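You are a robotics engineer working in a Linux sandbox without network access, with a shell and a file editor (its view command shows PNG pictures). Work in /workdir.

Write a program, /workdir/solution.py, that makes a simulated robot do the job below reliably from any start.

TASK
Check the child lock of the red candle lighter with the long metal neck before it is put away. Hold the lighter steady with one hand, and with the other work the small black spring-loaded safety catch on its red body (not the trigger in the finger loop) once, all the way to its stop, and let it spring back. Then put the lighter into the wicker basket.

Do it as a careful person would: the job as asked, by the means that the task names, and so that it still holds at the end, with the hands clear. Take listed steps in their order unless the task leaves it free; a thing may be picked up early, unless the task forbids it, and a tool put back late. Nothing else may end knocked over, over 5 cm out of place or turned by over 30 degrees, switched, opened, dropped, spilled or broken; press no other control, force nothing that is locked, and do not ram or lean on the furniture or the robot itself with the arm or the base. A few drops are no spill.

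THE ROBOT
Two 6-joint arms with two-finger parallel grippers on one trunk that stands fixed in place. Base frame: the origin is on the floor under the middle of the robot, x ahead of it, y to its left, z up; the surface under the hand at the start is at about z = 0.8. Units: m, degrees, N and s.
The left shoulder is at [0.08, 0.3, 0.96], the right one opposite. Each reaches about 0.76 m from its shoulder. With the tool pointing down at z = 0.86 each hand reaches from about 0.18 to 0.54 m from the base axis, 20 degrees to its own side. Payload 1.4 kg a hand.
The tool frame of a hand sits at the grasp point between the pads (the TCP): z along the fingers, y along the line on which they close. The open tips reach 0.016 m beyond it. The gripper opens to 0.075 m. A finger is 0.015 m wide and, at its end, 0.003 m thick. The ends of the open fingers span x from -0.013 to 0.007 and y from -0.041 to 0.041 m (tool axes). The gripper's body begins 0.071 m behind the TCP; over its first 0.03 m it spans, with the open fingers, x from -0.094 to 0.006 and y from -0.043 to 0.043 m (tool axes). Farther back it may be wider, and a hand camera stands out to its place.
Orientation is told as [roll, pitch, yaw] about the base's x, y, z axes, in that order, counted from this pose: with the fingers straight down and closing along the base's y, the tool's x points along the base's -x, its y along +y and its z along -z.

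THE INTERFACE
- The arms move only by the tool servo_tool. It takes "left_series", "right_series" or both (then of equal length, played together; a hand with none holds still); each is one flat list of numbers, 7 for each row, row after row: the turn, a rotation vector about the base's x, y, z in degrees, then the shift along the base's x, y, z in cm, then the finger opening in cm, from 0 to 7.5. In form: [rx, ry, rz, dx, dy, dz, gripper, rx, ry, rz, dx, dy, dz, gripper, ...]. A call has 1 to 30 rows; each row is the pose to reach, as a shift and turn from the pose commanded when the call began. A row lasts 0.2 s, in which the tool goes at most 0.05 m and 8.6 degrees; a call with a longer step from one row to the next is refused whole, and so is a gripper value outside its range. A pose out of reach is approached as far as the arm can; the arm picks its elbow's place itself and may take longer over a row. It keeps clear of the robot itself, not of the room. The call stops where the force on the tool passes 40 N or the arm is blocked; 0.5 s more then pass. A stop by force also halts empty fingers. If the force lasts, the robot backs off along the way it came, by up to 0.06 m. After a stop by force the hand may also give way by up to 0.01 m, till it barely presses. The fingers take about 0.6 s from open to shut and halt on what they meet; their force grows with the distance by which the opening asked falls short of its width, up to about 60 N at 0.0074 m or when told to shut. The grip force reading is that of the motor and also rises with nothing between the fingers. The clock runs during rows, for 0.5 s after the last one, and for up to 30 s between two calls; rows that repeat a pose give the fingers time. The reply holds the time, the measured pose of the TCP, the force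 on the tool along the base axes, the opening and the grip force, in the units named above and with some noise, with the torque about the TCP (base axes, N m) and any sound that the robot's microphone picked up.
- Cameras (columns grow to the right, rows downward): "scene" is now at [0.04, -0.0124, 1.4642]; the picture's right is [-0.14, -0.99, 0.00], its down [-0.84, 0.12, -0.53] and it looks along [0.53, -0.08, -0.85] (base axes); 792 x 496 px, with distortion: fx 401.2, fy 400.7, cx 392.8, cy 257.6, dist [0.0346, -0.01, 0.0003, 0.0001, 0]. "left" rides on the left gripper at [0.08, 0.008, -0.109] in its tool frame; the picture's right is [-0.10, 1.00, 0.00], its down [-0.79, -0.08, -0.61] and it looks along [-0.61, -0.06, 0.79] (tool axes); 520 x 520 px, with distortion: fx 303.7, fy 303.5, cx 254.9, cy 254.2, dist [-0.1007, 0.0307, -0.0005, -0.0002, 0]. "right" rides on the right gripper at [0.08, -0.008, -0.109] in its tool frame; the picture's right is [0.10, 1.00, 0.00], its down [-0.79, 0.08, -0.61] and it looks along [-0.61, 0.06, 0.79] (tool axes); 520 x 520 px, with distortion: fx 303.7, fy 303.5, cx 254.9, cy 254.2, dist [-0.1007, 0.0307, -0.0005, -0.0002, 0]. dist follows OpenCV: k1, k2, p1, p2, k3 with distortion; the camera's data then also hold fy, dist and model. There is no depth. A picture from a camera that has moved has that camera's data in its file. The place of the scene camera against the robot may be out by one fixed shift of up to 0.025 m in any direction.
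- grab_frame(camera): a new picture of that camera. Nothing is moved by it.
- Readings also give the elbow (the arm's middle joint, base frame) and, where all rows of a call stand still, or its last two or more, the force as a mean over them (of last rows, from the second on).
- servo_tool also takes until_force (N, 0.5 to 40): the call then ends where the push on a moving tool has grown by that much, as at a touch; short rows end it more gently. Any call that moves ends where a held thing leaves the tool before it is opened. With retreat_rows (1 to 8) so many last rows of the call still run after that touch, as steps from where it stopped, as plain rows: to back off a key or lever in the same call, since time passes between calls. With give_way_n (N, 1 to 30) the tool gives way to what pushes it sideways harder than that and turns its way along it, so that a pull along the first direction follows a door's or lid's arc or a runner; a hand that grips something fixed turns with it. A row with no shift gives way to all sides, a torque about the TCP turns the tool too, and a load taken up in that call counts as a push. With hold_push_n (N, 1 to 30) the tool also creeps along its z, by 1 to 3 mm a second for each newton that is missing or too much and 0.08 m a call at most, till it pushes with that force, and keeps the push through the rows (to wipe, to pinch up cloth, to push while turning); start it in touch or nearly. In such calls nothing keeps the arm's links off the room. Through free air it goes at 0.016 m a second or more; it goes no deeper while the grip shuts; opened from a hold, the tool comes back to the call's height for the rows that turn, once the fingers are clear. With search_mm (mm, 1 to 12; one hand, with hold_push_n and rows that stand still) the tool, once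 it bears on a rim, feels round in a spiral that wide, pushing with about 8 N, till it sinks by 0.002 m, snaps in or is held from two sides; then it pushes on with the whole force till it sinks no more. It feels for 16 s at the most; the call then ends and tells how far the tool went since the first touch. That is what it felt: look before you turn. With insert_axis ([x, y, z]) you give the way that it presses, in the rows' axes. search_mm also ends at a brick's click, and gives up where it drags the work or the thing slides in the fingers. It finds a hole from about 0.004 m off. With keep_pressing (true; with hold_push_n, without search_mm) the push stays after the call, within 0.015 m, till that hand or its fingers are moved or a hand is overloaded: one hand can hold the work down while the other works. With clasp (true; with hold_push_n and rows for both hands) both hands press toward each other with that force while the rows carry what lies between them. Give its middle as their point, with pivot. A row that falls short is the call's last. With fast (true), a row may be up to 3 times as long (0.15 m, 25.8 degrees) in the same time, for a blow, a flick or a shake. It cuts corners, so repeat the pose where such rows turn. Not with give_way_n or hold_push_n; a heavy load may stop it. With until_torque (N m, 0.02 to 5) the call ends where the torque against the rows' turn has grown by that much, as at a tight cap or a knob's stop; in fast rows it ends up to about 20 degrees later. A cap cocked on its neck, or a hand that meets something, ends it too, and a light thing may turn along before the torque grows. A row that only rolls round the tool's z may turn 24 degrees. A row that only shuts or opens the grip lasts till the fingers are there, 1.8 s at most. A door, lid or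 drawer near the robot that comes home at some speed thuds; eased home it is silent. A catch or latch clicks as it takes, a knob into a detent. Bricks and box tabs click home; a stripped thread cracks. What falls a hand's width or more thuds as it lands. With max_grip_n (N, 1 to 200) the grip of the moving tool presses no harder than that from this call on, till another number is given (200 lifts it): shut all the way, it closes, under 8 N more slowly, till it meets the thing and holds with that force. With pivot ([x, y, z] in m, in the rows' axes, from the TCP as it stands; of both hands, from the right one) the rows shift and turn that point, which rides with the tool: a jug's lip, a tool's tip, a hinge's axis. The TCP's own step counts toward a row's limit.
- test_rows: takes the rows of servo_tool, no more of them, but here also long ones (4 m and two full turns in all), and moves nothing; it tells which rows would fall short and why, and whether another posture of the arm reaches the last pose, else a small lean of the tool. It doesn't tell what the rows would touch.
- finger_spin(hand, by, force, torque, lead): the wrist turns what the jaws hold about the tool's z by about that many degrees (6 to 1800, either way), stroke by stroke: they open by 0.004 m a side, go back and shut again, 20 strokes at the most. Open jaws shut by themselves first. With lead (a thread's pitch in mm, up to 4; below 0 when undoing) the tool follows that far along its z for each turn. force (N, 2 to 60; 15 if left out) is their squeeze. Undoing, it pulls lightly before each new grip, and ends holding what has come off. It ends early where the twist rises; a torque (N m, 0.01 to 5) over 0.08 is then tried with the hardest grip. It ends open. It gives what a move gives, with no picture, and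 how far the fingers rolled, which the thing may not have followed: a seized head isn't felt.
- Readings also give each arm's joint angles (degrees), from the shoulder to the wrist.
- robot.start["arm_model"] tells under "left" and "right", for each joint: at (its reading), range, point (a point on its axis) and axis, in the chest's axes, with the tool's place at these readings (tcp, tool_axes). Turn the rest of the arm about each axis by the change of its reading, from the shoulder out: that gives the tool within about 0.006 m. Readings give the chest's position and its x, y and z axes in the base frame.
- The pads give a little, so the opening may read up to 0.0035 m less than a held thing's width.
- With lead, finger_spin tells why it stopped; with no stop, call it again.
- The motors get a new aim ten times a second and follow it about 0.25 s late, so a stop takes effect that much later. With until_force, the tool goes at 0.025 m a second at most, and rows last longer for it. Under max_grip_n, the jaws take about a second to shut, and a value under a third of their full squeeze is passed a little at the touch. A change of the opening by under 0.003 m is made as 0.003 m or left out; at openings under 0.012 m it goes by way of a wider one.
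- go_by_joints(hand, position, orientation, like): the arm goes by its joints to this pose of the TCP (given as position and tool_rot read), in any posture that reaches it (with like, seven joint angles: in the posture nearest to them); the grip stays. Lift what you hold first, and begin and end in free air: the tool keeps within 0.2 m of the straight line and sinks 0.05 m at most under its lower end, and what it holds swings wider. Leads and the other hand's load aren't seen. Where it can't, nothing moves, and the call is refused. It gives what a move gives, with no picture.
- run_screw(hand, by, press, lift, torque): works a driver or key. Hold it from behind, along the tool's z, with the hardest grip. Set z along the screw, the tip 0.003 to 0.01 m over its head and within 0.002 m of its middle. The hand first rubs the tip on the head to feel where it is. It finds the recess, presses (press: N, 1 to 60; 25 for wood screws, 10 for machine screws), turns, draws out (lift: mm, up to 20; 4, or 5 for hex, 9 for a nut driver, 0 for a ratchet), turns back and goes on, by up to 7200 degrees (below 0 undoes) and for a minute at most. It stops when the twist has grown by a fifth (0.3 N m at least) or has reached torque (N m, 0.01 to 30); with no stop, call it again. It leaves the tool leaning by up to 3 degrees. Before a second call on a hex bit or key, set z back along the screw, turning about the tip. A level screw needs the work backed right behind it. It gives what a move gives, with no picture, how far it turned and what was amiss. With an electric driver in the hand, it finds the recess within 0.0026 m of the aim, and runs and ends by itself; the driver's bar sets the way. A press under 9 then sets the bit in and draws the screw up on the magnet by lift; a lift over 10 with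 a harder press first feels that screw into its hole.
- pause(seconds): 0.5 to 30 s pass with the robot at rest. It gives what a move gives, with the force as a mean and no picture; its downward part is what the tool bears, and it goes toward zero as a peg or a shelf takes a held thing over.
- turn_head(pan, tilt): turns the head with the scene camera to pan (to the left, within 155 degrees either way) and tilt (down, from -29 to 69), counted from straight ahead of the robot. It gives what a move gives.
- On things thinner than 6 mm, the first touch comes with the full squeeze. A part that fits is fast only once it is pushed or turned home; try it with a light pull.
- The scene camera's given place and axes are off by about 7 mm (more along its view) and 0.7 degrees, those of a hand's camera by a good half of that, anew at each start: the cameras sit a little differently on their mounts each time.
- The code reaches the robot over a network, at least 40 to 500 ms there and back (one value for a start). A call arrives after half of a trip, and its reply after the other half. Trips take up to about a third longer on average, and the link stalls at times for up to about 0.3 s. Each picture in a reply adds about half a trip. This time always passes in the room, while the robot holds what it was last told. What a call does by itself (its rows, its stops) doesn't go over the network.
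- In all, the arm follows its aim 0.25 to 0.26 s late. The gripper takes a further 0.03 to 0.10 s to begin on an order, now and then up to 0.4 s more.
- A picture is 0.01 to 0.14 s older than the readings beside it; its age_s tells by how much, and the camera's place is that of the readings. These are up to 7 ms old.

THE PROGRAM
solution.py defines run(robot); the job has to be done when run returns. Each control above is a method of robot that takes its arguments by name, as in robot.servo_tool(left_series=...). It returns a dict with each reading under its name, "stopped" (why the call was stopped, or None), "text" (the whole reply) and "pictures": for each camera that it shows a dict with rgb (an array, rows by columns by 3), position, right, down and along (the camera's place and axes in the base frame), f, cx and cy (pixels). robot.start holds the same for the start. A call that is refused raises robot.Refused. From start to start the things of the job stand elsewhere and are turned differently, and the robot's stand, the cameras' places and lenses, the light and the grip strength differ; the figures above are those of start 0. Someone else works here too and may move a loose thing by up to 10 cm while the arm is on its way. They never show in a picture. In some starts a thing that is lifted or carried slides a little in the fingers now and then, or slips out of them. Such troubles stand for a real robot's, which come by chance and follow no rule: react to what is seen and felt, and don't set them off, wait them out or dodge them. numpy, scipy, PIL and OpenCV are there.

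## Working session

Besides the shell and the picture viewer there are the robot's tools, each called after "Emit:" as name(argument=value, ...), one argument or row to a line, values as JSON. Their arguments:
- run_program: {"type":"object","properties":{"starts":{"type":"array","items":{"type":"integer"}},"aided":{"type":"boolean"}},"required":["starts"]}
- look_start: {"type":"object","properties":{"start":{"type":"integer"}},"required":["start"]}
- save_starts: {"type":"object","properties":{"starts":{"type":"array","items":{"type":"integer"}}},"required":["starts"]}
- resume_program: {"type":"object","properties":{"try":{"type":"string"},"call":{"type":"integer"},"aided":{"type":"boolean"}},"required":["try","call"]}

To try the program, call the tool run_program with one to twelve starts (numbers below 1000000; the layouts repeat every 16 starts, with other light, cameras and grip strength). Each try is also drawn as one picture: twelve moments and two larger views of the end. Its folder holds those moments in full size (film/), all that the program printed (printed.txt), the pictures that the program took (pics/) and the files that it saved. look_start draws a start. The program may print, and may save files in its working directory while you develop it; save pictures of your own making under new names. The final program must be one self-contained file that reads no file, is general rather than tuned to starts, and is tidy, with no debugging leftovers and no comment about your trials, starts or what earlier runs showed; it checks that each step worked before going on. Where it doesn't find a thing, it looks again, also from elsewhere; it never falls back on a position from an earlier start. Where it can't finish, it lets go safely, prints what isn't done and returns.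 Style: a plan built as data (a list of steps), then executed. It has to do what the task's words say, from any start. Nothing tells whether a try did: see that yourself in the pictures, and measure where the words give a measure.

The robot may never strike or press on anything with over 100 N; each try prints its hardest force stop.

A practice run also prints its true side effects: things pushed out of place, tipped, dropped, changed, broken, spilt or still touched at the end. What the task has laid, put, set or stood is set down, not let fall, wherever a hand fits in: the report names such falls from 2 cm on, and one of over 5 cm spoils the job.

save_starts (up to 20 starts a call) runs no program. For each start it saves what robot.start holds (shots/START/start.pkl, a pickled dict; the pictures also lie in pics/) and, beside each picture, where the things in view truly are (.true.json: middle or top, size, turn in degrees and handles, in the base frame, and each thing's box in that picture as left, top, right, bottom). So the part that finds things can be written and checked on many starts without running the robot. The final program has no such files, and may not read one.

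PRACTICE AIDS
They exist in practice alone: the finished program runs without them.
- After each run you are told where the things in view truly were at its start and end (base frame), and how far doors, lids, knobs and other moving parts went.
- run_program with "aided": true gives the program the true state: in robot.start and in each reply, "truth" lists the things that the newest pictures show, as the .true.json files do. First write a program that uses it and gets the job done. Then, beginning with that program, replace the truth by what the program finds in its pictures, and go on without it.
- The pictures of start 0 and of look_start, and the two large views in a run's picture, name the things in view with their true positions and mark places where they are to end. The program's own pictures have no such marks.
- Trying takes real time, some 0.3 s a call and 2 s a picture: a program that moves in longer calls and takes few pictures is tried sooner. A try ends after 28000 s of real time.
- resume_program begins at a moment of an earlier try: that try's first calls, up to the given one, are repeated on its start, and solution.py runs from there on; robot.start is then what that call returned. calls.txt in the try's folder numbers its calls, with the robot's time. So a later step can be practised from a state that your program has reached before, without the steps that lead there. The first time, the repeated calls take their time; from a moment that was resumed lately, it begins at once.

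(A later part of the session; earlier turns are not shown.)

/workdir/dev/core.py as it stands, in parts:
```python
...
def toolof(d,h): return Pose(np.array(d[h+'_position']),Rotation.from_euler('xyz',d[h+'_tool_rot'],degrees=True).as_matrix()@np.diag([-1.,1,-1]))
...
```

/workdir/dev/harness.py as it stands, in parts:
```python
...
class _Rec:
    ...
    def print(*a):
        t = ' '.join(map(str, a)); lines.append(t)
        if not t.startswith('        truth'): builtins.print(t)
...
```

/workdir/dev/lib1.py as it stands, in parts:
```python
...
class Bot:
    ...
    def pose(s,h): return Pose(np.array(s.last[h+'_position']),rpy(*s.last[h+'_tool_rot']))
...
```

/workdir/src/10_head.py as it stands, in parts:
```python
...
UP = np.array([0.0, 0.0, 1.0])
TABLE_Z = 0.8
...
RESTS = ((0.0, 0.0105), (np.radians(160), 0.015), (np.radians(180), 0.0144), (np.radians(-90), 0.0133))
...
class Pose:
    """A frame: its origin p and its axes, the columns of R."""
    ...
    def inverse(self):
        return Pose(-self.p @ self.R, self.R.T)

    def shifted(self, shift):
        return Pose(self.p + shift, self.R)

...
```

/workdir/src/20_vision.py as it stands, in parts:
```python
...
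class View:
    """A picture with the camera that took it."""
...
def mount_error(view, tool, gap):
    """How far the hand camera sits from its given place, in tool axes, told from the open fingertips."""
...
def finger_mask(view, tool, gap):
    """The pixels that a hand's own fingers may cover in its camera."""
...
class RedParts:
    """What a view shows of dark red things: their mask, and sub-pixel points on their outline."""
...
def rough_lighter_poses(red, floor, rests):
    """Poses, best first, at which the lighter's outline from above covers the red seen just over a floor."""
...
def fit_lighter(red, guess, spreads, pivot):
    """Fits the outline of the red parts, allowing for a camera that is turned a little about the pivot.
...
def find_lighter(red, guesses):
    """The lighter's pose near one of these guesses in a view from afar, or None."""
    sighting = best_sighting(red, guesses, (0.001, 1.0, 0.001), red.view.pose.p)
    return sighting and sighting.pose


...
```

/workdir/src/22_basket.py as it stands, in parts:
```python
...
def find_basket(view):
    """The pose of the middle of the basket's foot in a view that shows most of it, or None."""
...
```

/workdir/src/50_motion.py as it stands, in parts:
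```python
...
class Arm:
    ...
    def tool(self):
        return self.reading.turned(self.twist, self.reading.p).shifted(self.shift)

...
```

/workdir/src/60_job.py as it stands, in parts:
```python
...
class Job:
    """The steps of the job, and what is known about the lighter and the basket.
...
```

```bash
cd /workdir && cat src/50* src/60*
```

```text
# ---------------------------------------------------------------- moving

class Arm:
    """One arm with its gripper and camera. Its poses are the true ones, as far as sight has corrected them."""

    def __init__(self, robot, hand, readings):
        self.robot, self.hand, self.readings = robot, hand, readings
        self.opening = self.free_opening = OPEN
        self.twist, self.shift = np.zeros(3), np.zeros(3)
        self.strain = 0.0
        self.has_sighted = False
        self.way_out = []
        self.mount = None
        self.learn_mount(robot.start["pictures"][hand])

    @property
    def reading(self):
        axes = Rotation.from_euler("xyz", self.readings[f"{self.hand}_tool_rot"], degrees=True).as_matrix()
        return Pose(np.array(self.readings[f"{self.hand}_position"]), axes @ np.diag([-1.0, 1.0, -1.0]))

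    @property
    def tool(self):
        return self.reading.turned(self.twist, self.reading.p).shifted(self.shift)

    @property
    def aim(self):
        """The pose that the tool is told to take: lower than its own while it bears on something."""
        return self.tool.shifted(-self.strain * UP)

    @property
    def gap(self):
        return max(self.readings[f"{self.hand}_finger_gap"], 0.0)

    @property
    def bears_firmly(self):
        return self.readings[f"{self.hand}_wrist_force"][2] > 12

    @property
    def holds_neck(self):
        return self.opening == 0 and NECK_RADIUS < self.gap < 3 * NECK_RADIUS

    def learn_mount(self, picture):
        if self.mount is None and self.gap > 0.03:
            self.mount = mount_error(View(picture), self.reading, self.gap)

    def look(self):
        """A new view from the hand's camera, and the red in it."""
        picture = self.robot.grab_frame(camera=self.hand)["pictures"][self.hand]
        self.learn_mount(picture)
        mounted = self.tool @ Pose(np.zeros(3) if self.mount is None else self.mount, np.eye(3))
        view = View(picture, mounted @ self.reading.inverse())
        return RedParts(view, finger_mask(view, self.tool, self.gap))

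    def play(self, way, **options):
        """Sends the tool through these poses; returns why it stopped early, or None."""
        start, self.strain = self.aim, 0.0
        for first in range(0, len(way), 30):
            poses = way[first:first + 30]
            rows = [[*np.degrees(turn(-self.twist) @ turn_between(start.R, pose.R)), *100 * (pose.p - start.p),
                     100 * self.opening] for pose in poses]
            try:
                reply = self.robot.servo_tool(**{f"{self.hand}_series": np.ravel(rows).tolist()}, **options)
            except self.robot.Refused as refusal:
                raise Blocked(f"a move of the {self.hand} arm was refused: {refusal}") from refusal
            self.readings.update(reply)
            start = poses[-1]
            if reply["stopped"]:
                return reply["stopped"]
            if "out of reach" in reply["text"] and np.linalg.norm(self.tool.p - start.p) > 0.02:
                return "at the end of its reach"
        return None

    def follow(self, way):
        stopped = self.play(way + way[-1:])
        if stopped and self.opening == 0 and not self.holds_neck:
            raise Slipped
        if stopped:
            raise Blocked(f"the {self.hand} arm was {stopped}")

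    def move(self, goal):
        self.follow(line(self.aim, goal))

    def press_toward(self, goal, **options):
        """Goes slowly to a pose just beyond a surface below, on which the soft arm then bears lightly."""
        way = line(self.aim, goal, 1 + int(np.linalg.norm(goal.p - self.aim.p) / 0.007))
        stopped = self.play(way + [goal] * 2, **options)
        self.strain = 0.0 if stopped else np.clip(self.tool.p[2] - goal.p[2], 0, 0.04)
        DBG('press', 'strain %.0f' % (self.strain * 1000), stopped or '', self.readings[self.hand + '_wrist_force'], level=2)  #D
        return stopped

    def bear_down(self, floor):
        """Sinks to the pose `floor` and on till the arm stays behind its aim, then eases off again."""
        for depth in (0.015, 0.035):
            if self.press_toward(floor.shifted(-depth * UP)) or self.strain > 0.008:
                break
        DBG('bear down', depth, 'strain %.0f' % (self.strain * 1000), self.readings[self.hand + '_wrist_force'])  #D
        self.ease(0.4 * self.strain)

    def ease(self, strain):
        """Bears down with no more than this strain."""
        if self.strain > strain + 0.002:
            self.press_toward(self.tool.shifted(-strain * UP))

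    def set_fingers(self, opening, force=200, lean=(0, 0, 0)):
        self.opening = opening
        self.press_toward(self.aim.turned(lean, self.aim.outer(FINGERTIPS_MIDDLE)), max_grip_n=force)

    def let_go(self):
        if self.opening < self.free_opening:
            self.set_fingers(self.free_opening)

    def back_out(self):
        """Leaves the place of work by the way the hand came."""
        while self.way_out:
            self.play(line(self.aim, self.way_out.pop()))


# ---------------------------------------------------------------- the job

HEAD_POSES = ((0, 58), (22, 58), (-22, 58), (0, 68), (0, 45))
LIFT = 0.04
# The fingers' gap from the back of the catch to the front of the body, with the catch at its stop.
GAP_AT_STOP = CATCH_HALF[0] - CATCH_CENTRE[0] - CATCH_TRAVEL


def park_pose(hand):
    return Pose(np.array([0.33, 0.33 * SIDE[hand], TABLE_Z + 0.13]), np.diag([-1.0, 1.0, -1.0]))


class Job:
    """The steps of the job, and what is known about the lighter and the basket.

    Places are as the scene camera has them, with the table at its known height.
    """

    def __init__(self, robot):
        self.robot = robot
        self.readings = dict(robot.start)
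        self.arms = {hand: Arm(robot, hand, self.readings) for hand in HANDS}
        self.scene_lift = 0.0
        self.rests = RESTS[:1]
        self.setbacks = collections.Counter()
        self.lighter = self.basket = self.table_edge = self.check = self.choice = None
        self.carrier = self.load = self.picked_at = self.resting = self.over_basket = None

    # ---- looking

    def scene_view(self):
        picture = self.robot.grab_frame(camera="scene")["pictures"]["scene"]
        return View(picture, Pose(self.scene_lift * UP, np.eye(3)))

    def look_over_table(self):
        """Looks for the basket and the lighter in a new scene picture; tells whether the lighter shows."""
        view = self.scene_view()
        basket = find_basket(view) or self.basket
        if basket is None:
            return False
        lift = TABLE_Z - basket.p[2]
        self.scene_lift += lift
        self.basket = basket.shifted(lift * UP)
        red = RedParts(view)
        lighter = find_lighter(red, rough_lighter_poses(red, basket.p[2], self.rests))
        if lighter:
            self.lighter = lighter.shifted(lift * UP)
            self.table_edge = find_table_edge(view, lighter.outer([-BODY_HALF[0], 0, 0]), basket.p[2])
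            DBG('survey lighter', self.lighter.p, np.degrees(self.lighter.yaw).round(1), 'up %d' % self.lighter.R[2, 2].round(), 'basket', self.basket.p, np.degrees(self.basket.yaw).round(1), 'edge %.3f' % self.table_edge)  #D
        return lighter is not None

    def survey(self):
        """Finds the basket and the lighter; if need be with the arms aside and the head turned."""
        if self.look_over_table():
            return
        for pan, tilt in HEAD_POSES:
            if self.basket:
                self.park()
            self.readings.update(self.robot.turn_head(pan=pan, tilt=tilt))
            if self.look_over_table():
                return
        raise Trouble("the lighter isn't in sight" if self.basket else "the basket isn't in sight")

    def lighter_unmoved(self):
        """Whether the scene camera shows the lighter where it was."""
        seen = find_lighter(RedParts(self.scene_view()), [self.lighter])
        DBG('unmoved?', seen and (seen.p - self.lighter.p) * 1000)  #D
        return seen is not None and np.linalg.norm(seen.p - self.lighter.p) < 0.01

    def correct(self, arm, sighting):
        """Learns from the lighter's known place how far the readings of an arm that sees it are off."""
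        arm.shift, arm.twist = arm.shift + self.lighter.p - sighting.pose.p, arm.twist + sighting.twist
        arm.has_sighted, self.lighter = True, Pose(self.lighter.p, sighting.pose.R)

    def first_sight(self, arm, held=False):
        """Finds the lighter in the camera of a hand that has come over it, and makes sure that it wasn't moved."""
        red, hover = arm.look(), arm.reading
        guesses = [self.lighter] + [Pose(np.r_[pose.p[:2], self.lighter.p[2]], self.lighter.R)
                                    for pose in rough_lighter_poses(red, TABLE_Z, [rest_of(self.lighter)])]
        sighting = best_sighting(red, guesses, (0.007, 0.03, 0.025 if arm.has_sighted else 0.05), arm.tool.p)
        error = sighting and self.lighter.p - sighting.pose.p
        if sighting is None or np.linalg.norm(arm.shift + error) > 0.05:
            raise Trouble("the lighter isn't where it was last seen")
        DBG('first sight', arm.hand, 'q %.2f' % sighting.quality, 'error', error * 1000, 'shift', (arm.shift + error) * 1000, 'twist', np.degrees(arm.twist + sighting.twist))  #D
        if not held and np.linalg.norm(error[:2]) > 0.012 and not self.lighter_unmoved():
            self.park(arm)
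            if not self.lighter_unmoved():
                raise Trouble("the lighter has been moved")
            self.travel(arm, hover.turned(arm.twist, hover.p).shifted(arm.shift))
        self.correct(arm, sighting)

    def sight(self, arm):
        """Measures anew, with its camera, where a hand stands against the lighter."""
        sighting = fit_lighter(arm.look(), self.lighter, (0.005, 0.03, 0.02), arm.tool.p)
        DBG('sight', arm.hand, 'q %.2f' % sighting.quality, 'offset', (sighting.pose.p - self.lighter.p) * 1000, 'twist', np.degrees(arm.twist + sighting.twist), 'tip', sighting.seen.inner(arm.tool.outer(FINGERTIPS_MIDDLE)) * 1000, level=1 + (sighting.quality > 0.7))  #D
        if sighting.quality < 0.35 or np.linalg.norm(sighting.pose.p - self.lighter.p) > 0.02:
            raise Trouble("the lighter has moved")
        self.correct(arm, sighting)

    # ---- moving

    def room(self, hand):
        return Room(hand, self.arms[hand].twist, self.arms[hand].shift, self.basket, self.table_edge)

    def rooms(self):
        return {hand: self.room(hand) for hand in HANDS}

    def spheres(self, arm):
        return self.room(arm.hand).spheres(arm.tool, arm.gap)

    def other(self, arm):
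        return self.arms[HANDS[1 - HANDS.index(arm.hand)]]

    def shared_room(self, arm):
        return replace(self.room(arm.hand), other_arm=self.spheres(self.other(arm)))

    def travel(self, arm, goal, load=None):
        arm.follow(find_way(self.shared_room(arm), arm.aim, goal, max(arm.gap, arm.opening), load))

    def park(self, *arms):
        """Takes these arms, or both, out of the way."""
        for arm in arms or self.arms.values():
            arm.back_out()
            goal = park_pose(arm.hand).shifted(arm.shift)
            if np.linalg.norm(arm.tool.p - goal.p) > 0.05:
                self.travel(arm, goal)

    def above(self, grasp, height):
        return lying_frame(self.lighter) @ raised(grasp, height)

    def off_grasp(self, arm, grasp):
        """How far the fingertips are along and across the lighter from their way into a grasp, and how high."""
        tips = lying_frame(self.lighter).inner(arm.tool.outer(FINGERTIPS_MIDDLE))
        height = tips[2] - grasp.outer(FINGERTIPS_MIDDLE)[2]
        return tips - raised(grasp, height).outer(FINGERTIPS_MIDDLE) + height * UP

    def approach(self, take, opening, back, held=False):
        """Brings a hand over its grasp, `back` nearer to the body's end, where its camera sights the lighter."""
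        def hover(back):
            pose = self.above(take.grasp, HOVER).shifted(-back * self.lighter.R[:, 0])
            return with_room(self.shared_room(arm), pose, opening)

        arm, self.choice = self.arms[take.hand], take.choice
        arm.opening, arm.free_opening, planned_blind = opening, opening, not arm.has_sighted
        self.travel(arm, hover(back))
        self.first_sight(arm, held)
        arm.way_out = [hover(back if held else 0)]
        slacks = grasp_slacks(self.shared_room(arm), self.lighter, take.grasp, opening)
        DBG('room', slacks.min(0) * 1000)  #D
        if planned_blind and slacks[:, 1].min() < 0.015:
            raise Trouble(f"the {arm.hand} hand is nearer to the basket than planned")
        if slacks[0].min() < 0.002:
            raise Blocked(f"the {arm.hand} hand has no room at the lighter")

    def line_up(self, arm, grasp, tolerance, lean_tolerance):
        """Steers the fingertips by sight to just above their place in a grasp."""
        for _ in range(4):
            goal = self.above(grasp, 0.018 + arm.opening / 2 * abs(grasp.R[2, 1]))
            arm.move(goal)
            if arm.tool.p[2] - goal.p[2] > 0.02:
                raise Blocked(f"something is in the way of the {arm.hand} hand")
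            self.sight(arm)
            lean = np.linalg.norm(turn_between(arm.tool.R, self.above(grasp, 0).R))
            if np.abs(self.off_grasp(arm, grasp)[:2]).max() < tolerance and lean < lean_tolerance:
                return

    def take_neck(self, take):
        """Shuts a hand on the neck of the lighter as it lies."""
        arm, grasp = self.arms[take.hand], take.grasp
        along = grasp.outer(FINGERTIPS_MIDDLE)[0]
        self.park(self.other(arm))
        self.approach(take, NECK_OPENING, max(along - 0.06, 0))
        self.line_up(arm, grasp, 0.005, np.radians(4))
        slant = np.abs(grasp.R[2, :2]) @ [FINGERTIP[0] - FINGERTIPS_MIDDLE[0], arm.opening / 2]
        for depth in (0.008, 0.018):
            arm.press_toward(self.above(grasp, slant - depth))
            _, aside, high = self.off_grasp(arm, grasp)
            if high < slant + 0.004 or arm.bears_firmly:
                break
        DBG('touch', self.off_grasp(arm, grasp) * 1000, 'strain %.0f' % (arm.strain * 1000), 'F', self.readings[arm.hand + '_wrist_force'])  #D
        if abs(aside) > 0.013 or high > slant + 0.007:
            raise Blocked("the fingers didn't get down on both sides of the neck")
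        if not shows_neck_at(arm.look(), lying_frame(self.lighter), along):
            raise Trouble("the lighter has moved")
        arm.ease(0.007)
        arm.set_fingers(0.0)
        if not arm.holds_neck:
            raise Blocked("the fingers missed the lighter's neck")

    # ---- checking the child lock

    def plan_hands(self):
        """Chooses the hands for the check; tells how much room they have."""
        if self.lighter.R[2, 2] < 0.5:
            raise Trouble("the catch doesn't face up")
        self.check = plan_check(self.rooms(), self.lighter, self.setbacks, may_move=False)
        DBG('check', self.check.hold.choice, 'slack %.0f' % (self.check.slack * 1000))  #D
        return self.check.slack

    def slide_lighter(self, goal):
        """Takes the lighter by its neck to a place nearby, just clear of the table."""
        take = plan_shift(self.rooms(), self.lighter, goal, self.setbacks)
        arm = self.arms[take.hand]
        DBG('shift', take.choice, (goal.p - self.lighter.p) * 1000, np.degrees(wrap(goal.yaw - self.lighter.yaw)).round())  #D
        self.take_neck(take)
        end = Pose.level(*goal.p[:2], self.lighter.p[2], goal.yaw) @ lying_frame(self.lighter).inverse() @ arm.tool
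        start, finish = (pose.shifted(0.015 * UP) for pose in (arm.tool, end))
        arm.follow(line(arm.aim, start, 2) + line(start, finish, int(2 * strides_between(start, finish)) + 1))
        arm.way_out = [end.shifted(HOVER * UP)]
        arm.bear_down(end)
        arm.let_go()
        self.park(arm)
        self.survey()

    def make_room(self):
        """Slides the lighter a little if both hands can't get at it where it lies."""
        if self.plan_hands() > 0.018:
            return
        self.slide_lighter(plan_check(self.rooms(), self.lighter, self.setbacks, may_move=True).lighter)
        if self.plan_hands() < 0.008:
            raise Trouble("there is no room for both hands at the lighter")

    def hold(self):
        self.take_neck(self.check.hold)

    def land_at_catch(self, arm, pinch):
        """Lowers the fingertips till one rests on the body; tells whether they are at their place."""
        for depth in (0.007, 0.014, 0.021):
            arm.press_toward(self.above(pinch, -depth))
            self.sight(arm)
            along, across, high = self.off_grasp(arm, pinch)
            DBG('touch', self.off_grasp(arm, pinch) * 1000, 'strain %.0f' % (arm.strain * 1000), 'lean', np.degrees(turn_between(self.above(pinch, 0).R, arm.tool.R) @ self.lighter.R), 'F', self.readings[arm.hand + '_wrist_force'])  #D
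            if abs(along) > 0.005 or abs(across) > 0.0042 or high < -0.003:
                return False
            if high < 0.0015 or (high < 0.003 and depth > 0.01):
                return True
        return False

    def reach_catch(self):
        """Sets one fingertip on the body behind the catch, with the other in front of the body."""
        arm, pinch = self.arms[self.check.pinch.hand], self.check.pinch.grasp
        self.approach(self.check.pinch, PINCH_OPENING, 0.025, held=True)
        for _ in range(4):
            self.line_up(arm, pinch, 0.0025, np.radians(1.5))
            if self.land_at_catch(arm, pinch):
                arm.set_fingers(0.044)
                return
        raise Blocked("the fingertips don't get to the catch")

    def catch_shown(self, arm):
        """The catch's travel in a new picture of the hand, or None where it can't be told."""
        red = arm.look()
        sighting = fit_lighter(red, self.lighter, (0.005, 0.03, 0.02), arm.tool.p)
        travel = catch_travel(red, sighting.seen) if sighting.quality > 0.35 else None
        DBG('catch', None if travel is None else round(travel * 1000, 1), 'q %.2f' % sighting.quality, 'gap', arm.gap, 'grip', self.readings[arm.hand + '_finger_force'], 'tip', sighting.seen.inner(arm.tool.outer(FINGERTIPS_MIDDLE)) * 1000)  #D
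        return travel

    def slide_catch(self):
        """Closes the fingers with more and more force till the catch goes no farther.

        The hand leans over as they close, so that the rear fingertip doesn't wedge itself onto the body.
        """
        arm = self.arms[self.check.pinch.hand]
        if not self.other(arm).holds_neck:
            raise Trouble("the lighter isn't held")
        for force, degrees in ((28, 0), (38, 2), (46, 1.5), (55, 2)):
            before = arm.gap
            arm.set_fingers(GAP_AT_STOP - 0.007, force, np.radians(degrees) * self.lighter.R[:, 1])
            if before - arm.gap < 0.0005 and arm.gap < GAP_AT_STOP + 0.002:
                break
        travel = self.catch_shown(arm)
        felt = abs(arm.gap - GAP_AT_STOP) < 0.002
        seen = travel is not None and travel > CATCH_TRAVEL - 0.001
        if not (seen or felt and (travel is None or travel > CATCH_TRAVEL / 2)):
            raise Trouble("the catch didn't get to its stop")

    def free_catch(self):
        """Opens the fingers and sees that the catch springs back."""
        arm = self.arms[self.check.pinch.hand]
        arm.let_go()
        travel = self.catch_shown(arm)
        if travel is None or travel > 0.0025:
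            arm.move(self.above(self.check.pinch.grasp, 0.016))
            travel = self.catch_shown(arm)
        if travel is None or travel > 0.0025:
            raise Trouble("the catch wasn't seen to spring back")

    def release(self):
        self.park(self.arms[self.check.pinch.hand])
        self.arms[self.check.hold.hand].let_go()
        self.park()

    # ---- putting it away

    def look_into_basket(self, arm):
        """Whether a hand's camera shows the lighter on the basket's floor."""
        red = arm.look()
        poses = rough_lighter_poses(red, TABLE_Z + BASKET_FLOOR, RESTS)
        DBG('in basket?', poses and self.basket.inner(poses[0].outer([-0.05, 0, 0])))  #D
        if poses and in_basket(self.basket, poses[0]):
            self.lighter = poses[0]
            return True
        return False

    def locate(self):
        """Finds the lighter on the table or, after a slip, in the basket."""
        if self.look_over_table():
            return
        if self.over_basket:
            arm, pose = self.over_basket
            arm.opening = OPEN
            self.travel(arm, pose)
            found = self.look_into_basket(arm)
            self.park(arm)
            if found:
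                return
        self.survey()

    def lies_in_basket(self):
        return in_basket(self.basket, self.lighter)

    def pick_up(self):
        plan = plan_carry(self.rooms(), self.lighter, self.setbacks)
        if plan is None:
            raise Trouble("no hand can take the lighter from where it lies to the basket's floor")
        take, self.resting = plan
        DBG('carry', take.choice, take.grasp.p * 1000, take.grasp.R[:, 2])  #D
        arm = self.carrier = self.arms[take.hand]
        self.take_neck(take)
        self.picked_at, self.load, self.rests = arm.tool, arm.tool.inverse() @ self.lighter, RESTS
        arm.way_out = []
        arm.move(arm.tool.shifted(self.above(take.grasp, LIFT).p - self.above(take.grasp, 0).p))

    def plan_descent(self):
        """Sees how the lighter sits in the fingers and where the basket is; returns the poses above and in it."""
        arm = self.carrier
        if not arm.holds_neck:
            raise Slipped
        sighting = best_sighting(arm.look(), [arm.tool @ self.load], (0.004, 0.02, 0.1), arm.tool.p)
        if sighting:
            DBG('load q %.2f' % sighting.quality, 'slid', (arm.tool.inner(sighting.seen.p) - self.load.p) * 1000, np.degrees(turn_between(self.load.R, arm.tool.R.T @ sighting.seen.R)), 'gap', arm.gap)  #D
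            self.load = arm.tool.inverse() @ sighting.seen
        self.basket = follow_basket(self.scene_view(), self.basket, self.spheres(arm))
        DBG('believed', self.basket.inner((arm.tool @ self.load).outer([0.017, -0.0135, 0])))  #D
        return plan_delivery(self.room(arm.hand), self.load, self.resting)

    def carry(self):
        above, _ = self.plan_descent()
        self.over_basket = self.carrier, above
        self.travel(self.carrier, above, self.load)

    def set_down(self):
        arm = self.carrier
        above, down = self.plan_descent()
        self.travel(arm, above, self.load)
        arm.way_out, arm.free_opening = [above], RELEASE_OPENING
        arm.move(above.toward(down, 0.8))
        arm.bear_down(down)
        DBG('floor', (arm.tool.p - down.p) * 1000, 'F', self.readings[arm.hand + '_wrist_force'])  #D
        if arm.tool.p[2] - down.p[2] > 0.026:
            raise Blocked("the hand didn't get down to the basket's floor")
        arm.look(); self.scene_view()  #D
        arm.let_go()
        arm.back_out()

    def confirm(self):
        """Sees the lighter lying in the basket, and takes the hand away."""
        arm = self.carrier
        arm.set_fingers(OPEN)
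        inside = self.look_into_basket(arm)
        self.park()
        if not inside:
            raise Trouble("the lighter doesn't show in the basket")

    # ---- after trouble

    def put_back(self, arm):
        """Lays the held lighter on the table: where it was picked up, if it has been carried."""
        if arm is self.carrier:
            arm.back_out()
            self.travel(arm, self.picked_at.shifted(LIFT * UP), self.load)
            arm.bear_down(self.picked_at)
        else:
            arm.bear_down(arm.tool)
        arm.way_out = [arm.tool.shifted(HOVER * UP)]

    def recover(self):
        """Lets go without dropping anything, and takes both arms out of the way."""
        for arm in sorted(self.arms.values(), key=lambda one: one.holds_neck):
            if arm.holds_neck:
                self.put_back(arm)
            arm.let_go()
            if self.basket:
                self.park(arm)
```

```bash
cd /workdir && cat src/90* dev/core.py dev/harness.py dev/build.sh dev/ed.py dev/lg.py dev/pv.py; ls runs/029_start307 runs/029_start307/pics; cat runs/029_start307/calls.txt | head -50
```

```text
# ---------------------------------------------------------------- the plan

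@dataclass(frozen=True)
class Step:
    """What to do, the step to go on with after trouble, and a test that makes the step needless."""
    name: str
    action: Callable
    after_trouble: str
    unless: Callable = None


PLAN = [
    Step("find the lighter and the basket", Job.survey, "find the lighter and the basket"),
    Step("make room for both hands", Job.make_room, "find the lighter and the basket"),
    Step("hold the lighter steady", Job.hold, "find the lighter and the basket"),
    Step("set the fingers at the catch", Job.reach_catch, "find the lighter and the basket"),
    Step("slide the catch to its stop", Job.slide_catch, "find the lighter and the basket"),
    Step("let the catch spring back", Job.free_catch, "find the lighter again"),
    Step("take both hands off", Job.release, "find the lighter again"),
    Step("find the lighter again", Job.locate, "find the lighter again"),
    Step("pick the lighter up", Job.pick_up, "find the lighter again", Job.lies_in_basket),
    Step("carry it over the basket", Job.carry, "find the lighter again", Job.lies_in_basket),
    Step("set it down in the basket", Job.set_down, "find the lighter again", Job.lies_in_basket),
    Step("see that it lies in the basket", Job.confirm, "find the lighter again", Job.lies_in_basket),
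]
TRIES_PER_STEP = 7


def attempt(name, action, job):
    """Does one step; returns the trouble that it ran into, if any."""
    try:
        action(job)
    except Trouble as trouble:
        print(f"Trouble in '{name}': {trouble}")
        job.setbacks[job.choice] += trouble.blame
        return trouble
    return None


def run(robot):
    job, names = Job(robot), [step.name for step in PLAN]
    troubles = collections.Counter()
    index = 0
    while index < len(PLAN):
        step = PLAN[index]
        DBG('==', step.name)  #D
        if (step.unless and step.unless(job)) or not attempt(step.name, step.action, job):
            index += 1
            continue
        troubles[step] += 1
        clear = any(not attempt("let go and back off", Job.recover, job) for _ in range(3))
        if not clear or troubles[step] == TRIES_PER_STEP:
            print("Not done:", "; ".join(names[index:]))
            return
        index = names.index(step.after_trouble)
    print("Done.")
import glob,pickle,json,time,sys
for _f in sorted(glob.glob('/workdir/src/[1-8]*.py')): exec(compile(open(_f).read(),_f,'exec'))
def toolof(d,h): return Pose(np.array(d[h+'_position']),Rotation.from_euler('xyz',d[h+'_tool_rot'],degrees=True).as_matrix()@np.diag([-1.,1,-1]))
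def shot(i): return pickle.load(open(f'/workdir/shots/{i}/start.pkl','rb')),{o['name']:o for o in json.load(open(f'/workdir/shots/{i}/pics/000_scene.true.json'))['things']}
def truepose(o): 
    P=Pose.level(*o['centre'][:2],0.8105,np.radians(o['yaw'])); return Pose(P.outer([-0.017,0.0135,0]),P.R)
def tile(T,cols):
    H=max(i.shape[0] for i in T); W=max(i.shape[1] for i in T)
    T=[np.pad(t,((0,H-t.shape[0]),(0,W-t.shape[1]),(0,0))) for t in T]
    while len(T)%cols: T.append(np.zeros_like(T[0]))
    return np.vstack([np.hstack(T[i:i+cols]) for i in range(0,len(T),cols)])
np.set_printoptions(precision=4,suppress=True,linewidth=200)
def logpics(run):
    st,log=pickle.load(open(run+'/log.pkl','rb')); last=dict(st); out=[]
    for tag,r in log:
        last={**last,**r}
        for n,c in r.get('pictures',{}).items(): out.append((n,c,last))
    return st,out
def overlay(red,S,pivot,scale=3,slide=0.0,pad=25):
    v=red.view; Tn=turn(S.twist); o=S.pose.inner(pivot+Tn@(v.pose.p-pivot))
    box=np.array(list(itertools.product((-0.11, 0.01), (-0.045, 0.02), (-0.01, 0.02))))
    uv=v.project(pivot+(S.pose.outer(box)-pivot)@Tn); lo=np.clip(uv.min(0)-pad,0,None).astype(int); hi=np.minimum(uv.max(0)+pad,v.rgb.shape[1::-1]).astype(int)
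    im=cv2.resize(v.rgb[lo[1]:hi[1],lo[0]:hi[0],::-1].astype(np.uint8),None,fx=scale,fy=scale,interpolation=cv2.INTER_CUBIC)
    yy,xx=np.mgrid[:im.shape[0],:im.shape[1]]; px=np.stack([(xx+.5)/scale-.5+lo[0],(yy+.5)/scale-.5+lo[1]],-1).reshape(-1,2)
    r=v.rays(px)@Tn.T@S.pose.R
    c=CATCH_CENTRE+[slide,0,0]
    for f,cen,sp,col in ((red_parts_distance,np.zeros(3),0.011,(0,255,0)),(lambda q:box_distance(q-c,CATCH_HALF,CATCH_ROUNDING),c,0.004,(0,255,255))):
        m=(nearest_approach(f,o,r,cen,sp)<0).reshape(xx.shape); im[m^ndimage.binary_erosion(m)]=col
    h=cv2.resize(red.hidden[lo[1]:hi[1],lo[0]:hi[0]].astype(np.uint8),None,fx=scale,fy=scale,interpolation=0)>0; im[h^ndimage.binary_erosion(h)]=(255,128,0)
    p,b=red.outline(np.ones_like(red.mask))
    for q,bb in zip(p,b):
        x,y=np.round((q-lo+.5)*scale-.5).astype(int)
        if 0<=x<im.shape[1] and 0<=y<im.shape[0]: im[y,x]=(255,0,0) if bb>0.8 else (255,255,255)
    return im


import pickle
np.set_printoptions(precision=3, suppress=True, linewidth=220)
class _Rec:
    def __init__(s, robot): s._r = robot; s.start = robot.start; s.Refused = robot.Refused; s.log = []; s.seen = None
    def __getattr__(s, name):
        def call(**kw):
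            r = getattr(s._r, name)(**kw); s.log.append(((name, kw), r))
            if r.get('stopped') and 'until_force' not in kw: print('      STOP', len(s.log), r['stopped'][:70])
            T = {t['name']: t for t in r.get('truth') or []}
            if 'lighter safety button' in T and name == 'grab_frame':
                now = (T['lighter safety button'].get('now'), T.get('lighter trigger', {}).get('now'), T['candle lighter']['centre'], T['candle lighter']['yaw'], T['candle lighter']['tilt'])
                if 'wicker basket' in T: s.basket = T['wicker basket']
                B = getattr(s, 'basket', None)
                if B and T['candle lighter']['centre'][2] > 0.815: now += ('inB', Pose.level(*B['centre'][:2], 0.8, np.radians(B['yaw'])).inner(T['candle lighter']['centre']).round(3).tolist())
                if now != s.seen and (s.seen is None or now[:2] != s.seen[:2] or np.abs(np.subtract(now[2], s.seen[2])).max() > 0.0025): print('        truth', len(s.log), *now)
                if now != s.seen and (s.seen is None or now[:2] != s.seen[:2] or np.abs(np.subtract(now[2], s.seen[2])).max() > 0.0025): s.seen = now
            return r
        return call
_run = run
def run(robot):
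    global DBG
    rec = _Rec(robot); lines = []
    def DBG(*a, level=1):
        if level <= 1: lines.append(' '.join([f'[{len(rec.log)}]'] + [str(np.round(x, 1 if np.abs(x).max() > 1.3 else 3)) if isinstance(x, np.ndarray) else str(x) for x in a]))
    global print
    import builtins
    def print(*a):
        t = ' '.join(map(str, a)); lines.append(t)
        if not t.startswith('        truth'): builtins.print(t)
    try: _run(rec)
    finally:
        pickle.dump((robot.start, rec.log), open('log.pkl', 'wb')); open('dbg.txt', 'w').write('\n'.join(lines) + '\n')
#!/bin/bash
cd /workdir
if [ "$1" = final ]; then cat src/*.py | grep -v '#D$' > solution.py; else cat src/*.py dev/harness.py > solution.py; fi
python -m pyflakes solution.py 2>/dev/null | head; python -c "import ast;ast.parse(open('/workdir/solution.py').read())"; wc -l solution.py
def sub(p, old, new, count=1):
    p='/workdir/src/'+p; s=open(p).read(); assert old in s, (p, old); open(p,'w').write(s.replace(old,new) if count==0 else s.replace(old,new,count))
def between(p, a, b, new):
    p='/workdir/src/'+p; s=open(p).read(); i=s.index(a); j=s.index(b,i) if b else len(s); open(p,'w').write(s[:i]+new+s[j:])
exec(open('/workdir/dev/core.py').read())
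run=sys.argv[1]; st,log=pickle.load(open(run+'/log.pkl','rb'))
for k in range(int(sys.argv[2]),int(sys.argv[3])+1):
    (n,kw),r=log[k-1]
    if n=='servo_tool':
        h='left' if 'left_series' in kw else 'right'; rows=np.reshape(kw[h+'_series'],(-1,7))
        print(k,h,len(rows),rows[-1].round(1),{a:b for a,b in kw.items() if 'series' not in a},'t',r['time_s'],r[h+'_position'],r[h+'_tool_rot'],'F',r[h+'_wrist_force'],'gap',r[h+'_finger_gap'],r[h+'_finger_force'],r['stopped'] or '')
exec(open('/workdir/dev/core.py').read())
run=sys.argv[1]; st,log=pickle.load(open(run+'/log.pkl','rb')); T=[]
cols=int(sys.argv[2]); sc=float(sys.argv[3]); crop=None
for a in sys.argv[4:]:
    if ',' in a: crop=list(map(int,a.split(','))); continue
    (n,kw),r=log[int(a)-1]; c=list(r['pictures'].values())[0]; im=c['rgb'][:,:,::-1]
    if crop: im=im[crop[1]:crop[3],crop[0]:crop[2]]
    im=cv2.resize(im,None,fx=sc,fy=sc,interpolation=cv2.INTER_CUBIC if sc>1 else cv2.INTER_AREA); cv2.putText(im,a,(4,16),0,0.6,(0,255,255),2); T.append(im)
cv2.imwrite('/workdir/dev/a.png',tile(T,cols))
runs/029_start307:
calls.txt
film
film.png
pics
printed.txt
solution.py

runs/029_start307/pics:
000_left.json
000_left.png
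000_right.json
000_right.png
000_scene.json
000_scene.png
001_scene.json
001_scene.png
005_left.json
005_left.png
008_scene.json
008_scene.png
010_left.json
010_left.png
013_scene.json
013_scene.png
016_left.json
016_left.png
018_scene.json
018_scene.png
021_left.json
021_left.png
023_scene.json
023_scene.png
026_left.json
026_left.png
028_scene.json
028_scene.png
030_left.json
030_left.png
033_scene.json
033_scene.png
036_left.json
036_left.png
1 0.1 s grab_frame
2 2.8 s servo_tool
3 7.7 s servo_tool
4 7.7 s grab_frame
5 12.8 s servo_tool
6 12.9 s grab_frame
7 17.5 s servo_tool
8 17.6 s grab_frame
9 22.4 s servo_tool
10 22.5 s grab_frame
11 27.7 s servo_tool
12 27.8 s grab_frame
13 32.7 s servo_tool
14 32.8 s grab_frame
15 37.9 s servo_tool
16 38.0 s grab_frame
17 42.8 s servo_tool
18 42.9 s grab_frame
19 48.0 s servo_tool
20 48.1 s grab_frame
21 52.7 s servo_tool
22 52.8 s grab_frame
23 57.7 s servo_tool
24 57.8 s grab_frame
25 62.4 s servo_tool
26 62.5 s grab_frame
27 67.6 s servo_tool
28 67.7 s grab_frame
29 72.3 s servo_tool
```

```bash
cd /workdir && cat > dev/f1.py <<'EOF'
exec(open('/workdir/dev/core.py').read())
run='runs/029_start307/pics/'
def pic(n):
    d=json.load(open(run+n+'.json')); d['rgb']=cv2.imread(run+n+'.png')[:,:,::-1]; return d
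print({k:v for k,v in pic('005_left').items() if k!='rgb'})
print({k:v for k,v in pic('000_left').items() if k!='rgb'})
EOF
python dev/f1.py; cat runs/030_start307/dbg.txt | head -40
```

```text
{'position': [0.3065, 0.1378, 0.9167], 'right': [0.9985, 0.0147, 0.0517], 'down': [-0.0446, -0.3108, 0.9494], 'along': [0.0301, -0.9504, -0.3097], 'f': 303.7, 'cx': 254.9, 'cy': 254.2, 'fy': 303.5, 'dist': [-0.1007, 0.0307, -0.0005, -0.0002, 0], 'model': 'radial', 'age_s': 0.036}
{'position': [0.3168, 0.3095, 0.9939], 'right': [0.1006, 0.9949, 0.0065], 'down': [0.7812, -0.083, 0.6187], 'along': [0.6162, -0.0572, -0.7856], 'f': 303.7, 'cx': 254.9, 'cy': 254.2, 'fy': 303.5, 'dist': [-0.1007, 0.0307, -0.0005, -0.0002, 0], 'model': 'radial', 'age_s': 0.046}
[0] == find the lighter and the basket
        truth 1 -0.0 -0.0 [0.313, -0.056, 0.81] 94.0 0
[1] survey lighter [ 0.315 -0.059  0.81 ] 94.6 up 1 basket [ 0.585 -0.056  0.8  ] 90.7 edge 0.213
[1] == make room for both hands
[1] check ('check', 'left', 1) slack 40
[1] == hold the lighter steady
[2] with room [0. 0.] [[ 45.  107.8 238.6]]
Trouble in 'hold the lighter steady': the lighter isn't where it was last seen
[5] == find the lighter and the basket
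[6] survey lighter [ 0.316 -0.06   0.81 ] 94.7 up 1 basket [ 0.585 -0.056  0.8  ] 90.8 edge 0.214
[6] == make room for both hands
[6] check ('check', 'left', 1) slack 40
[6] == hold the lighter steady
[6] with room [0. 0.] [[ 45.  108.3 238.7]]
[8] first sight left q 0.94 error [13.7 45.5 -7.9] shift [13.7 45.5 -7.9] twist [4.6 5.2 3.2]
[9] unmoved? [ 0.205 -0.026 -0.285]
[9] with room [0. 0.] [[ 51.2 109.7 299.9]]
[9] room [ 51.2 107.5 299.9]
[12] touch [ 0.1 -1.5  4.3] strain 10 F [-0.5, 2.5, 9.0]
[13] shows 0.97477853 0.0
[15] == set the fingers at the catch
[15] with room [0. 0.] [[45.  52.5 69.5]]
[17] first sight right q 0.98 error [15.8  5.7  0.5] shift [15.8  5.7  0.5] twist [-1.281 -1.003  0.6  ]
[17] with room [0. 0.] [[45.2 52.7 69.5]]
[17] room [45.2 47.8 37.5]
[25] touch [ 2.1 -0.3 -0.6] strain 6 lean [-0.818 -0.516 -0.171] F [0.2, 0.0, 1.1]
[26] == slide the catch to its stop
        truth 29 0.012 -0.0 [0.314, -0.057, 0.811] 94.0 0
[29] catch 12.4 q 0.97 gap 0.0277 grip 31.1 tip [-13.6   0.2   8.1]
[29] == let the catch spring back
        truth 31 -0.0 -0.0 [0.315, -0.057, 0.811] 94.0 0
[31] catch 0.6 q 0.95 gap 0.0534 grip 0.0 tip [-18.2   0.7   8.8]
[31] == take both hands off
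[36] == find the lighter again
[37] survey lighter [ 0.317 -0.061  0.81 ] 94.0 up 1 basket [ 0.585 -0.056  0.8  ] 90.8 edge 0.215
[37] == pick the lighter up
[37] carry ('carry', 'right', -1, 0) [21.4  0.2  5.6] [ 0.052 -0.032 -0.998]
[37] with room [0. 0.] [[ 43.5 106.7 256.9]]
[39] first sight right q 0.95 error [ 0.7 -3.6 -1.6] shift [18.3  1.9 -2.6] twist [-2.1 -1.4  0.1]
[39] with room [0. 0.] [[ 43.7 106.9 256.7]]
```

View /workdir/runs/029_start307/pics/005_left.png

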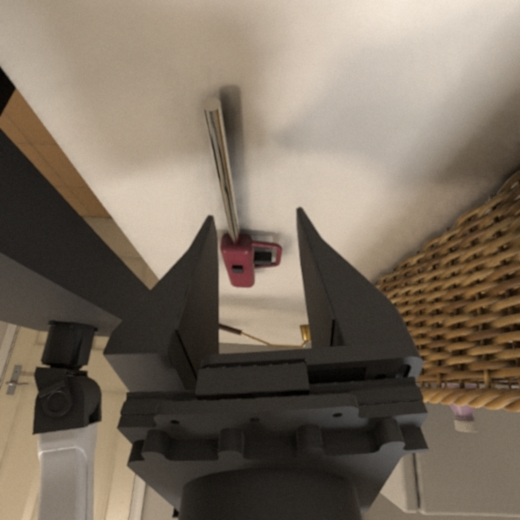

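```bash
cd /workdir && cat > dev/rp.py <<'EOF'
# replay a logged run with full debug output:  rp.py RUN last_call
import glob,pickle,sys
for _f in sorted(glob.glob('/workdir/src/*.py')): exec(compile(open(_f).read(),_f,'exec'))
np.set_printoptions(precision=1,suppress=True,linewidth=200)
class Stop(Exception): pass
class Fake:
    class Refused(Exception): pass
    def __init__(s,run,last): s.start,s.log=pickle.load(open(run+'/log.pkl','rb')); s.k=0; s.last=last
    def __getattr__(s,name):
        def call(**kw):
            if s.k>=min(s.last,len(s.log)): raise Stop
            (n,k),r=s.log[s.k]; s.k+=1
            if n!=name: print('DIVERGED',s.k,n,name); raise Stop
            return r
        return call
if __name__=='__main__':
    fake=Fake(sys.argv[1],int(sys.argv[2]))
    def DBG(*a,level=1): print(f'[{fake.k}]',*a)
    _c=Job.correct
    def c(self,arm,s): _c(self,arm,s); print('     ->',arm.hand,'shift',arm.shift*1000,'twist',np.degrees(arm.twist))
    Job.correct=c
    try: run(fake)
    except Stop: pass
EOF
python dev/rp.py runs/030_start307 26
```

```text
[0] == find the lighter and the basket
[1] survey lighter [ 0.3 -0.1  0.8] 94.6 up 1 basket [ 0.6 -0.1  0.8] 90.7 edge 0.213
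[1] == make room for both hands
[1] check ('check', 'left', 1) slack 40
[1] == hold the lighter steady
[1] way right cost 0.0 slack [ 60.3  45.   68.1  76.5 494. ] short [ 35.3  20.   18.1  36.5 444. ]
[2] with room [0. 0.] [[ 45.  107.8 238.6]]
[2] way left cost 0.0 slack [ 74.2  45.   57.8  40.  238.6] short [ 49.2  20.    7.8  -0.  188.6]
Trouble in 'hold the lighter steady': the lighter isn't where it was last seen
[4] way left cost 0.0 slack [ 60.3  45.   54.7  40.  239.9] short [ 35.3  20.    4.7  -0.  189.9]
[5] == find the lighter and the basket
[6] survey lighter [ 0.3 -0.1  0.8] 94.7 up 1 basket [ 0.6 -0.1  0.8] 90.8 edge 0.214
[6] == make room for both hands
[6] check ('check', 'left', 1) slack 40
[6] == hold the lighter steady
[6] with room [0. 0.] [[ 45.  108.3 238.7]]
[6] way left cost 0.0 slack [ 61.5  45.   58.   41.2 238.7] short [ 36.5  20.    8.    1.2 188.7]
[8] first sight left q 0.94 error [13.7 45.5 -7.9] shift [13.7 45.5 -7.9] twist [4.6 5.2 3.2]
[9] unmoved? [ 0.2 -0.  -0.3]
     -> left shift [13.7 45.5 -7.9] twist [4.6 5.2 3.2]
[9] with room [0. 0.] [[ 51.2 109.7 299.9]]
[9] room [ 51.2 107.5 299.9]
[11] sight left q 0.82 offset [-2.9 -2.2  5.3] twist [4.3 5.4 2.7] tip [121.9  -2.5  -4.5]
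     -> left shift [ 16.7  47.7 -13.2] twist [4.3 5.4 2.7]
[12] press strain 10  [-0.5, 2.5, 9.0]
[12] touch [ 0.1 -1.5  4.3] strain 10 F [-0.5, 2.5, 9.0]
[13] shows 0.97477853 0.0
[14] press strain 7  [1.2, 2.8, 6.5]
[15] press strain 8  [1.4, 2.0, 3.5]
[15] == set the fingers at the catch
[15] with room [0. 0.] [[45.  52.5 69.5]]
[15] way right cost 0.0 slack [56.3 45.  73.4 40.  69.5] short [31.3 20.  23.4 -0.  19.5]
[17] first sight right q 0.98 error [15.8  5.7  0.5] shift [15.8  5.7  0.5] twist [-1.3 -1.   0.6]
     -> right shift [15.8  5.7  0.5] twist [-1.3 -1.   0.6]
[17] with room [0. 0.] [[45.2 52.7 69.5]]
[17] room [45.2 47.8 37.5]
[19] sight right q 0.96 offset [-1.8  0.2  0.8] twist [-2.  -0.5  0.5] tip [-23.   -5.1  33.8]
     -> right shift [17.6  5.5 -0.3] twist [-2.  -0.5  0.5]
[21] sight right q 0.96 offset [-0.4  0.6  0.3] twist [-2.3 -0.3  0.5] tip [-22.8   1.2  24.3]
     -> right shift [18.   4.8 -0.6] twist [-2.3 -0.3  0.5]
[23] sight right q 0.97 offset [ 0.1 -0.5  0.5] twist [-2.4 -0.3  0.5] tip [-18.1  -0.4  29.5]
     -> right shift [17.9  5.3 -1.2] twist [-2.4 -0.3  0.5]
[24] press strain 6  [0.2, 0.0, 1.1]
[25] sight right q 0.96 offset [ 0.3 -0.2 -0.1] twist [-2.8 -0.3  0.4] tip [-17.9  -0.3   8.4]
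     -> right shift [17.6  5.5 -1. ] twist [-2.8 -0.3  0.4]
[25] touch [ 2.1 -0.3 -0.6] strain 6 lean [-0.8 -0.5 -0.2] F [0.2, 0.0, 1.1]
[26] press strain 6  [-0.3, -0.7, 0.7]
[26] == slide the catch to its stop
```

```bash
cd /workdir && grep -h "first sight" runs/02[1-8]*/dbg.txt runs/030*/dbg.txt | python -c "
import sys,re,numpy as np
rows=[]
for l in sys.stdin:
    m=re.findall(r'\[([^\]]*)\]',l)
    q=float(re.search(r'q (\S+)',l).group(1))
    rows.append([q]+[float(x) for g in m[1:4] for x in g.split()])
a=np.array(rows); print(len(a))
n=np.linalg.norm(a[:,4:7],axis=1); print('shift norm pct',np.percentile(n,[50,75,90,95,99,100]).round(1))
t=np.linalg.norm(a[:,7:10],axis=1); print('twist norm pct',np.percentile(t,[50,75,90,95,99,100]).round(1))
print('q pct',np.percentile(a[:,0],[0,1,5,25,50]))
np.set_printoptions(suppress=True,linewidth=200)
print(a[np.argsort(-n)[:15]])
"
```

```text
199
shift norm pct [15.9 19.5 26.3 32.4 47.5 49.5]
twist norm pct [2.8 3.8 4.5 5.7 7.  7.6]
q pct [0.66   0.7598 0.81   0.88   0.91  ]
[[  0.88   21.5    43.7    -9.     21.5    43.7    -9.      4.2     4.9     2.7  ]
 [  0.94   13.7    45.5    -7.9    13.7    45.5    -7.9     4.6     5.2     3.2  ]
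 [  0.89   17.5    44.1    -0.2    17.5    44.1    -0.2    -0.883   0.883   1.284]
 [  0.94   10.3    37.8    -9.8    10.3    37.8    -9.8     4.3     4.8     2.8  ]
 [  0.97    5.5     0.2    -1.8    32.8    17.     -4.2    -1.1     1.6     4.   ]
 [  0.85   -0.1     7.9     4.2    22.6    29.2     3.3    -0.798  -0.558   0.917]
 [  0.85    7.8     0.5    -2.     -7.1    35.3    -7.8     3.2     1.1     1.2  ]
 [  0.89   -1.     -3.1    -5.4    -3.8    33.3    -7.1     3.8     0.8     0.1  ]
 [  0.97   -1.1    32.7    -1.4    -1.1    32.7    -1.4     3.2     1.3    -0.1  ]
 [  0.92   -3.8    32.5    -0.8    -3.8    32.5    -0.8     2.9     0.8     0.2  ]
 [  0.99   -5.6    31.8    -2.4    -5.6    31.8    -2.4     3.5     2.      0.8  ]
 [  0.92   23.5    21.8    -1.9    23.5    21.8    -1.9    -1.4    -0.5     1.2  ]
 [  0.66    0.8    -8.4     7.9     4.7   -26.1    17.4    -1.4    -2.1    -5.5  ]
 [  0.94   -4.2    -3.1    -3.9    13.    -27.9    -6.1    -1.2     2.3    -3.6  ]
 [  0.98   24.1    18.     -0.6    24.1    18.     -0.6    -1.      1.6     3.7  ]]
```

```bash
cd /workdir && cat > dev/f1.py <<'EOF'
exec(open('/workdir/dev/core.py').read())
run='runs/029_start307/pics/'
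def pic(n):
    d=json.load(open(run+n+'.json')); d['rgb']=cv2.imread(run+n+'.png')[:,:,::-1]; return d
st,log=pickle.load(open('runs/030_start307/log.pkl','rb'))
cam_in_tool=toolof(st,'left').inverse()@View(st['pictures']['left']).pose
v0=View(pic('000_left')); mount=mount_error(v0,v0.pose@cam_in_tool.inverse(),0.075); print('mount',mount)
sv=View(pic('001_scene')); B=find_basket(sv); red=RedParts(sv); L=find_lighter(red,rough_lighter_poses(red,B.p[2],RESTS[:1])).shifted((TABLE_Z-B.p[2])*UP); print(L.p)
for n in ('005','010','016','021','026','030','036'):
    p=pic(n+'_left'); tool=View(p).pose@cam_in_tool.inverse()
    view=View(p,tool@Pose(mount,np.eye(3))@tool.inverse()); red=RedParts(view,finger_mask(view,tool,0.04))
    guesses=[L]+[Pose(np.r_[q.p[:2],L.p[2]],L.R) for q in rough_lighter_poses(red,TABLE_Z,[RESTS[0]])]
    for g in guesses:
        s=fit_lighter(red,g,(0.007,0.03,0.05),tool.p); e=(L.p-s.pose.p)*1000
        print(n,'guess',((L.p-g.p)*1000).round(),'q %.2f'%s.quality,'err',e.round(1),'norm %.1f'%np.linalg.norm(e),np.degrees(s.twist).round(1))
EOF
python dev/f1.py
```

```text
mount [-0.0019 -0.0004 -0.0025]
[ 0.3152 -0.0594  0.8102]
005 guess [0. 0. 0.] q 0.27 err [-2.4 43.  -3.9] norm 43.3 [ 0.6  0.4 -0.4]
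005 guess [ 17. 203.   0.] q 0.91 err [ 11.6  51.  -11.6] norm 53.6 [3.6 3.3 3.1]
005 guess [ 17. 306.   0.] q 0.62 err [ 33.1 286.5  -0.1] norm 288.4 [-3.   0.6 -0.8]
010 guess [0. 0. 0.] q 0.29 err [-4.5 44.6 -2.8] norm 44.9 [ 0.3 -0.2 -0.2]
010 guess [ 17. 188.   0.] q 0.84 err [  6.7  61.3 -13.3] norm 63.1 [2.1 1.3 3.6]
010 guess [ 14. 291.   0.] q 0.53 err [ 18.3 167.   -2.4] norm 168.0 [ 2.1 -0.  -0.2]
016 guess [0. 0. 0.] q 0.28 err [-8.9 51.8 -1. ] norm 52.6 [ 0.2 -0.3  0.7]
016 guess [ 17. 288.   0.] q 0.48 err [  4.3 197.1  -1.1] norm 197.2 [0.9 0.1 2.1]
016 guess [ 17. 185.   0.] q 0.82 err [  6.8  62.2 -12.8] norm 63.9 [2.1 1.2 3.5]
021 guess [0. 0. 0.] q 0.28 err [-6.3 45.2 -2.7] norm 45.7 [ 0.3 -0.4  0.1]
021 guess [ 14. 291.   0.] q 0.54 err [ 22.4 209.3  -0.3] norm 210.5 [-0.3  0.1 -0.1]
021 guess [ 17. 191.   0.] q 0.86 err [  7.8  59.5 -14.6] norm 61.8 [1.9 1.2 3.3]
026 guess [0. 0. 0.] q 0.27 err [-5.9 46.1 -1.9] norm 46.5 [ 0.4 -0.7 -0.1]
026 guess [ 17. 188.   0.] q 0.80 err [  4.8  64.6 -11.9] norm 65.9 [2.1 0.4 3.7]
026 guess [ 17. 291.   0.] q 0.52 err [  4.1 203.5  -0.8] norm 203.5 [0.8 0.  2.1]
030 guess [0. 0. 0.] q 0.27 err [-3.9 42.6 -2.6] norm 42.8 [ 0.4 -0.1 -0.3]
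030 guess [ 17. 185.   0.] q 0.84 err [  5.9  63.3 -12.3] norm 64.7 [2.  0.9 3.6]
030 guess [ 17. 285.   0.] q 0.46 err [  5.3 190.   -1.3] norm 190.1 [1.2 0.1 2. ]
036 guess [0. 0. 0.] q 0.27 err [-4.  46.4 -2. ] norm 46.6 [ 0.4 -0.  -0.4]
036 guess [ 17. 288.   0.] q 0.49 err [  3.9 201.4  -1. ] norm 201.4 [0.8 0.1 2.1]
036 guess [ 17. 188.   0.] q 0.84 err [  7.5  61.1 -12.6] norm 62.8 [2.3 1.6 3.4]
```

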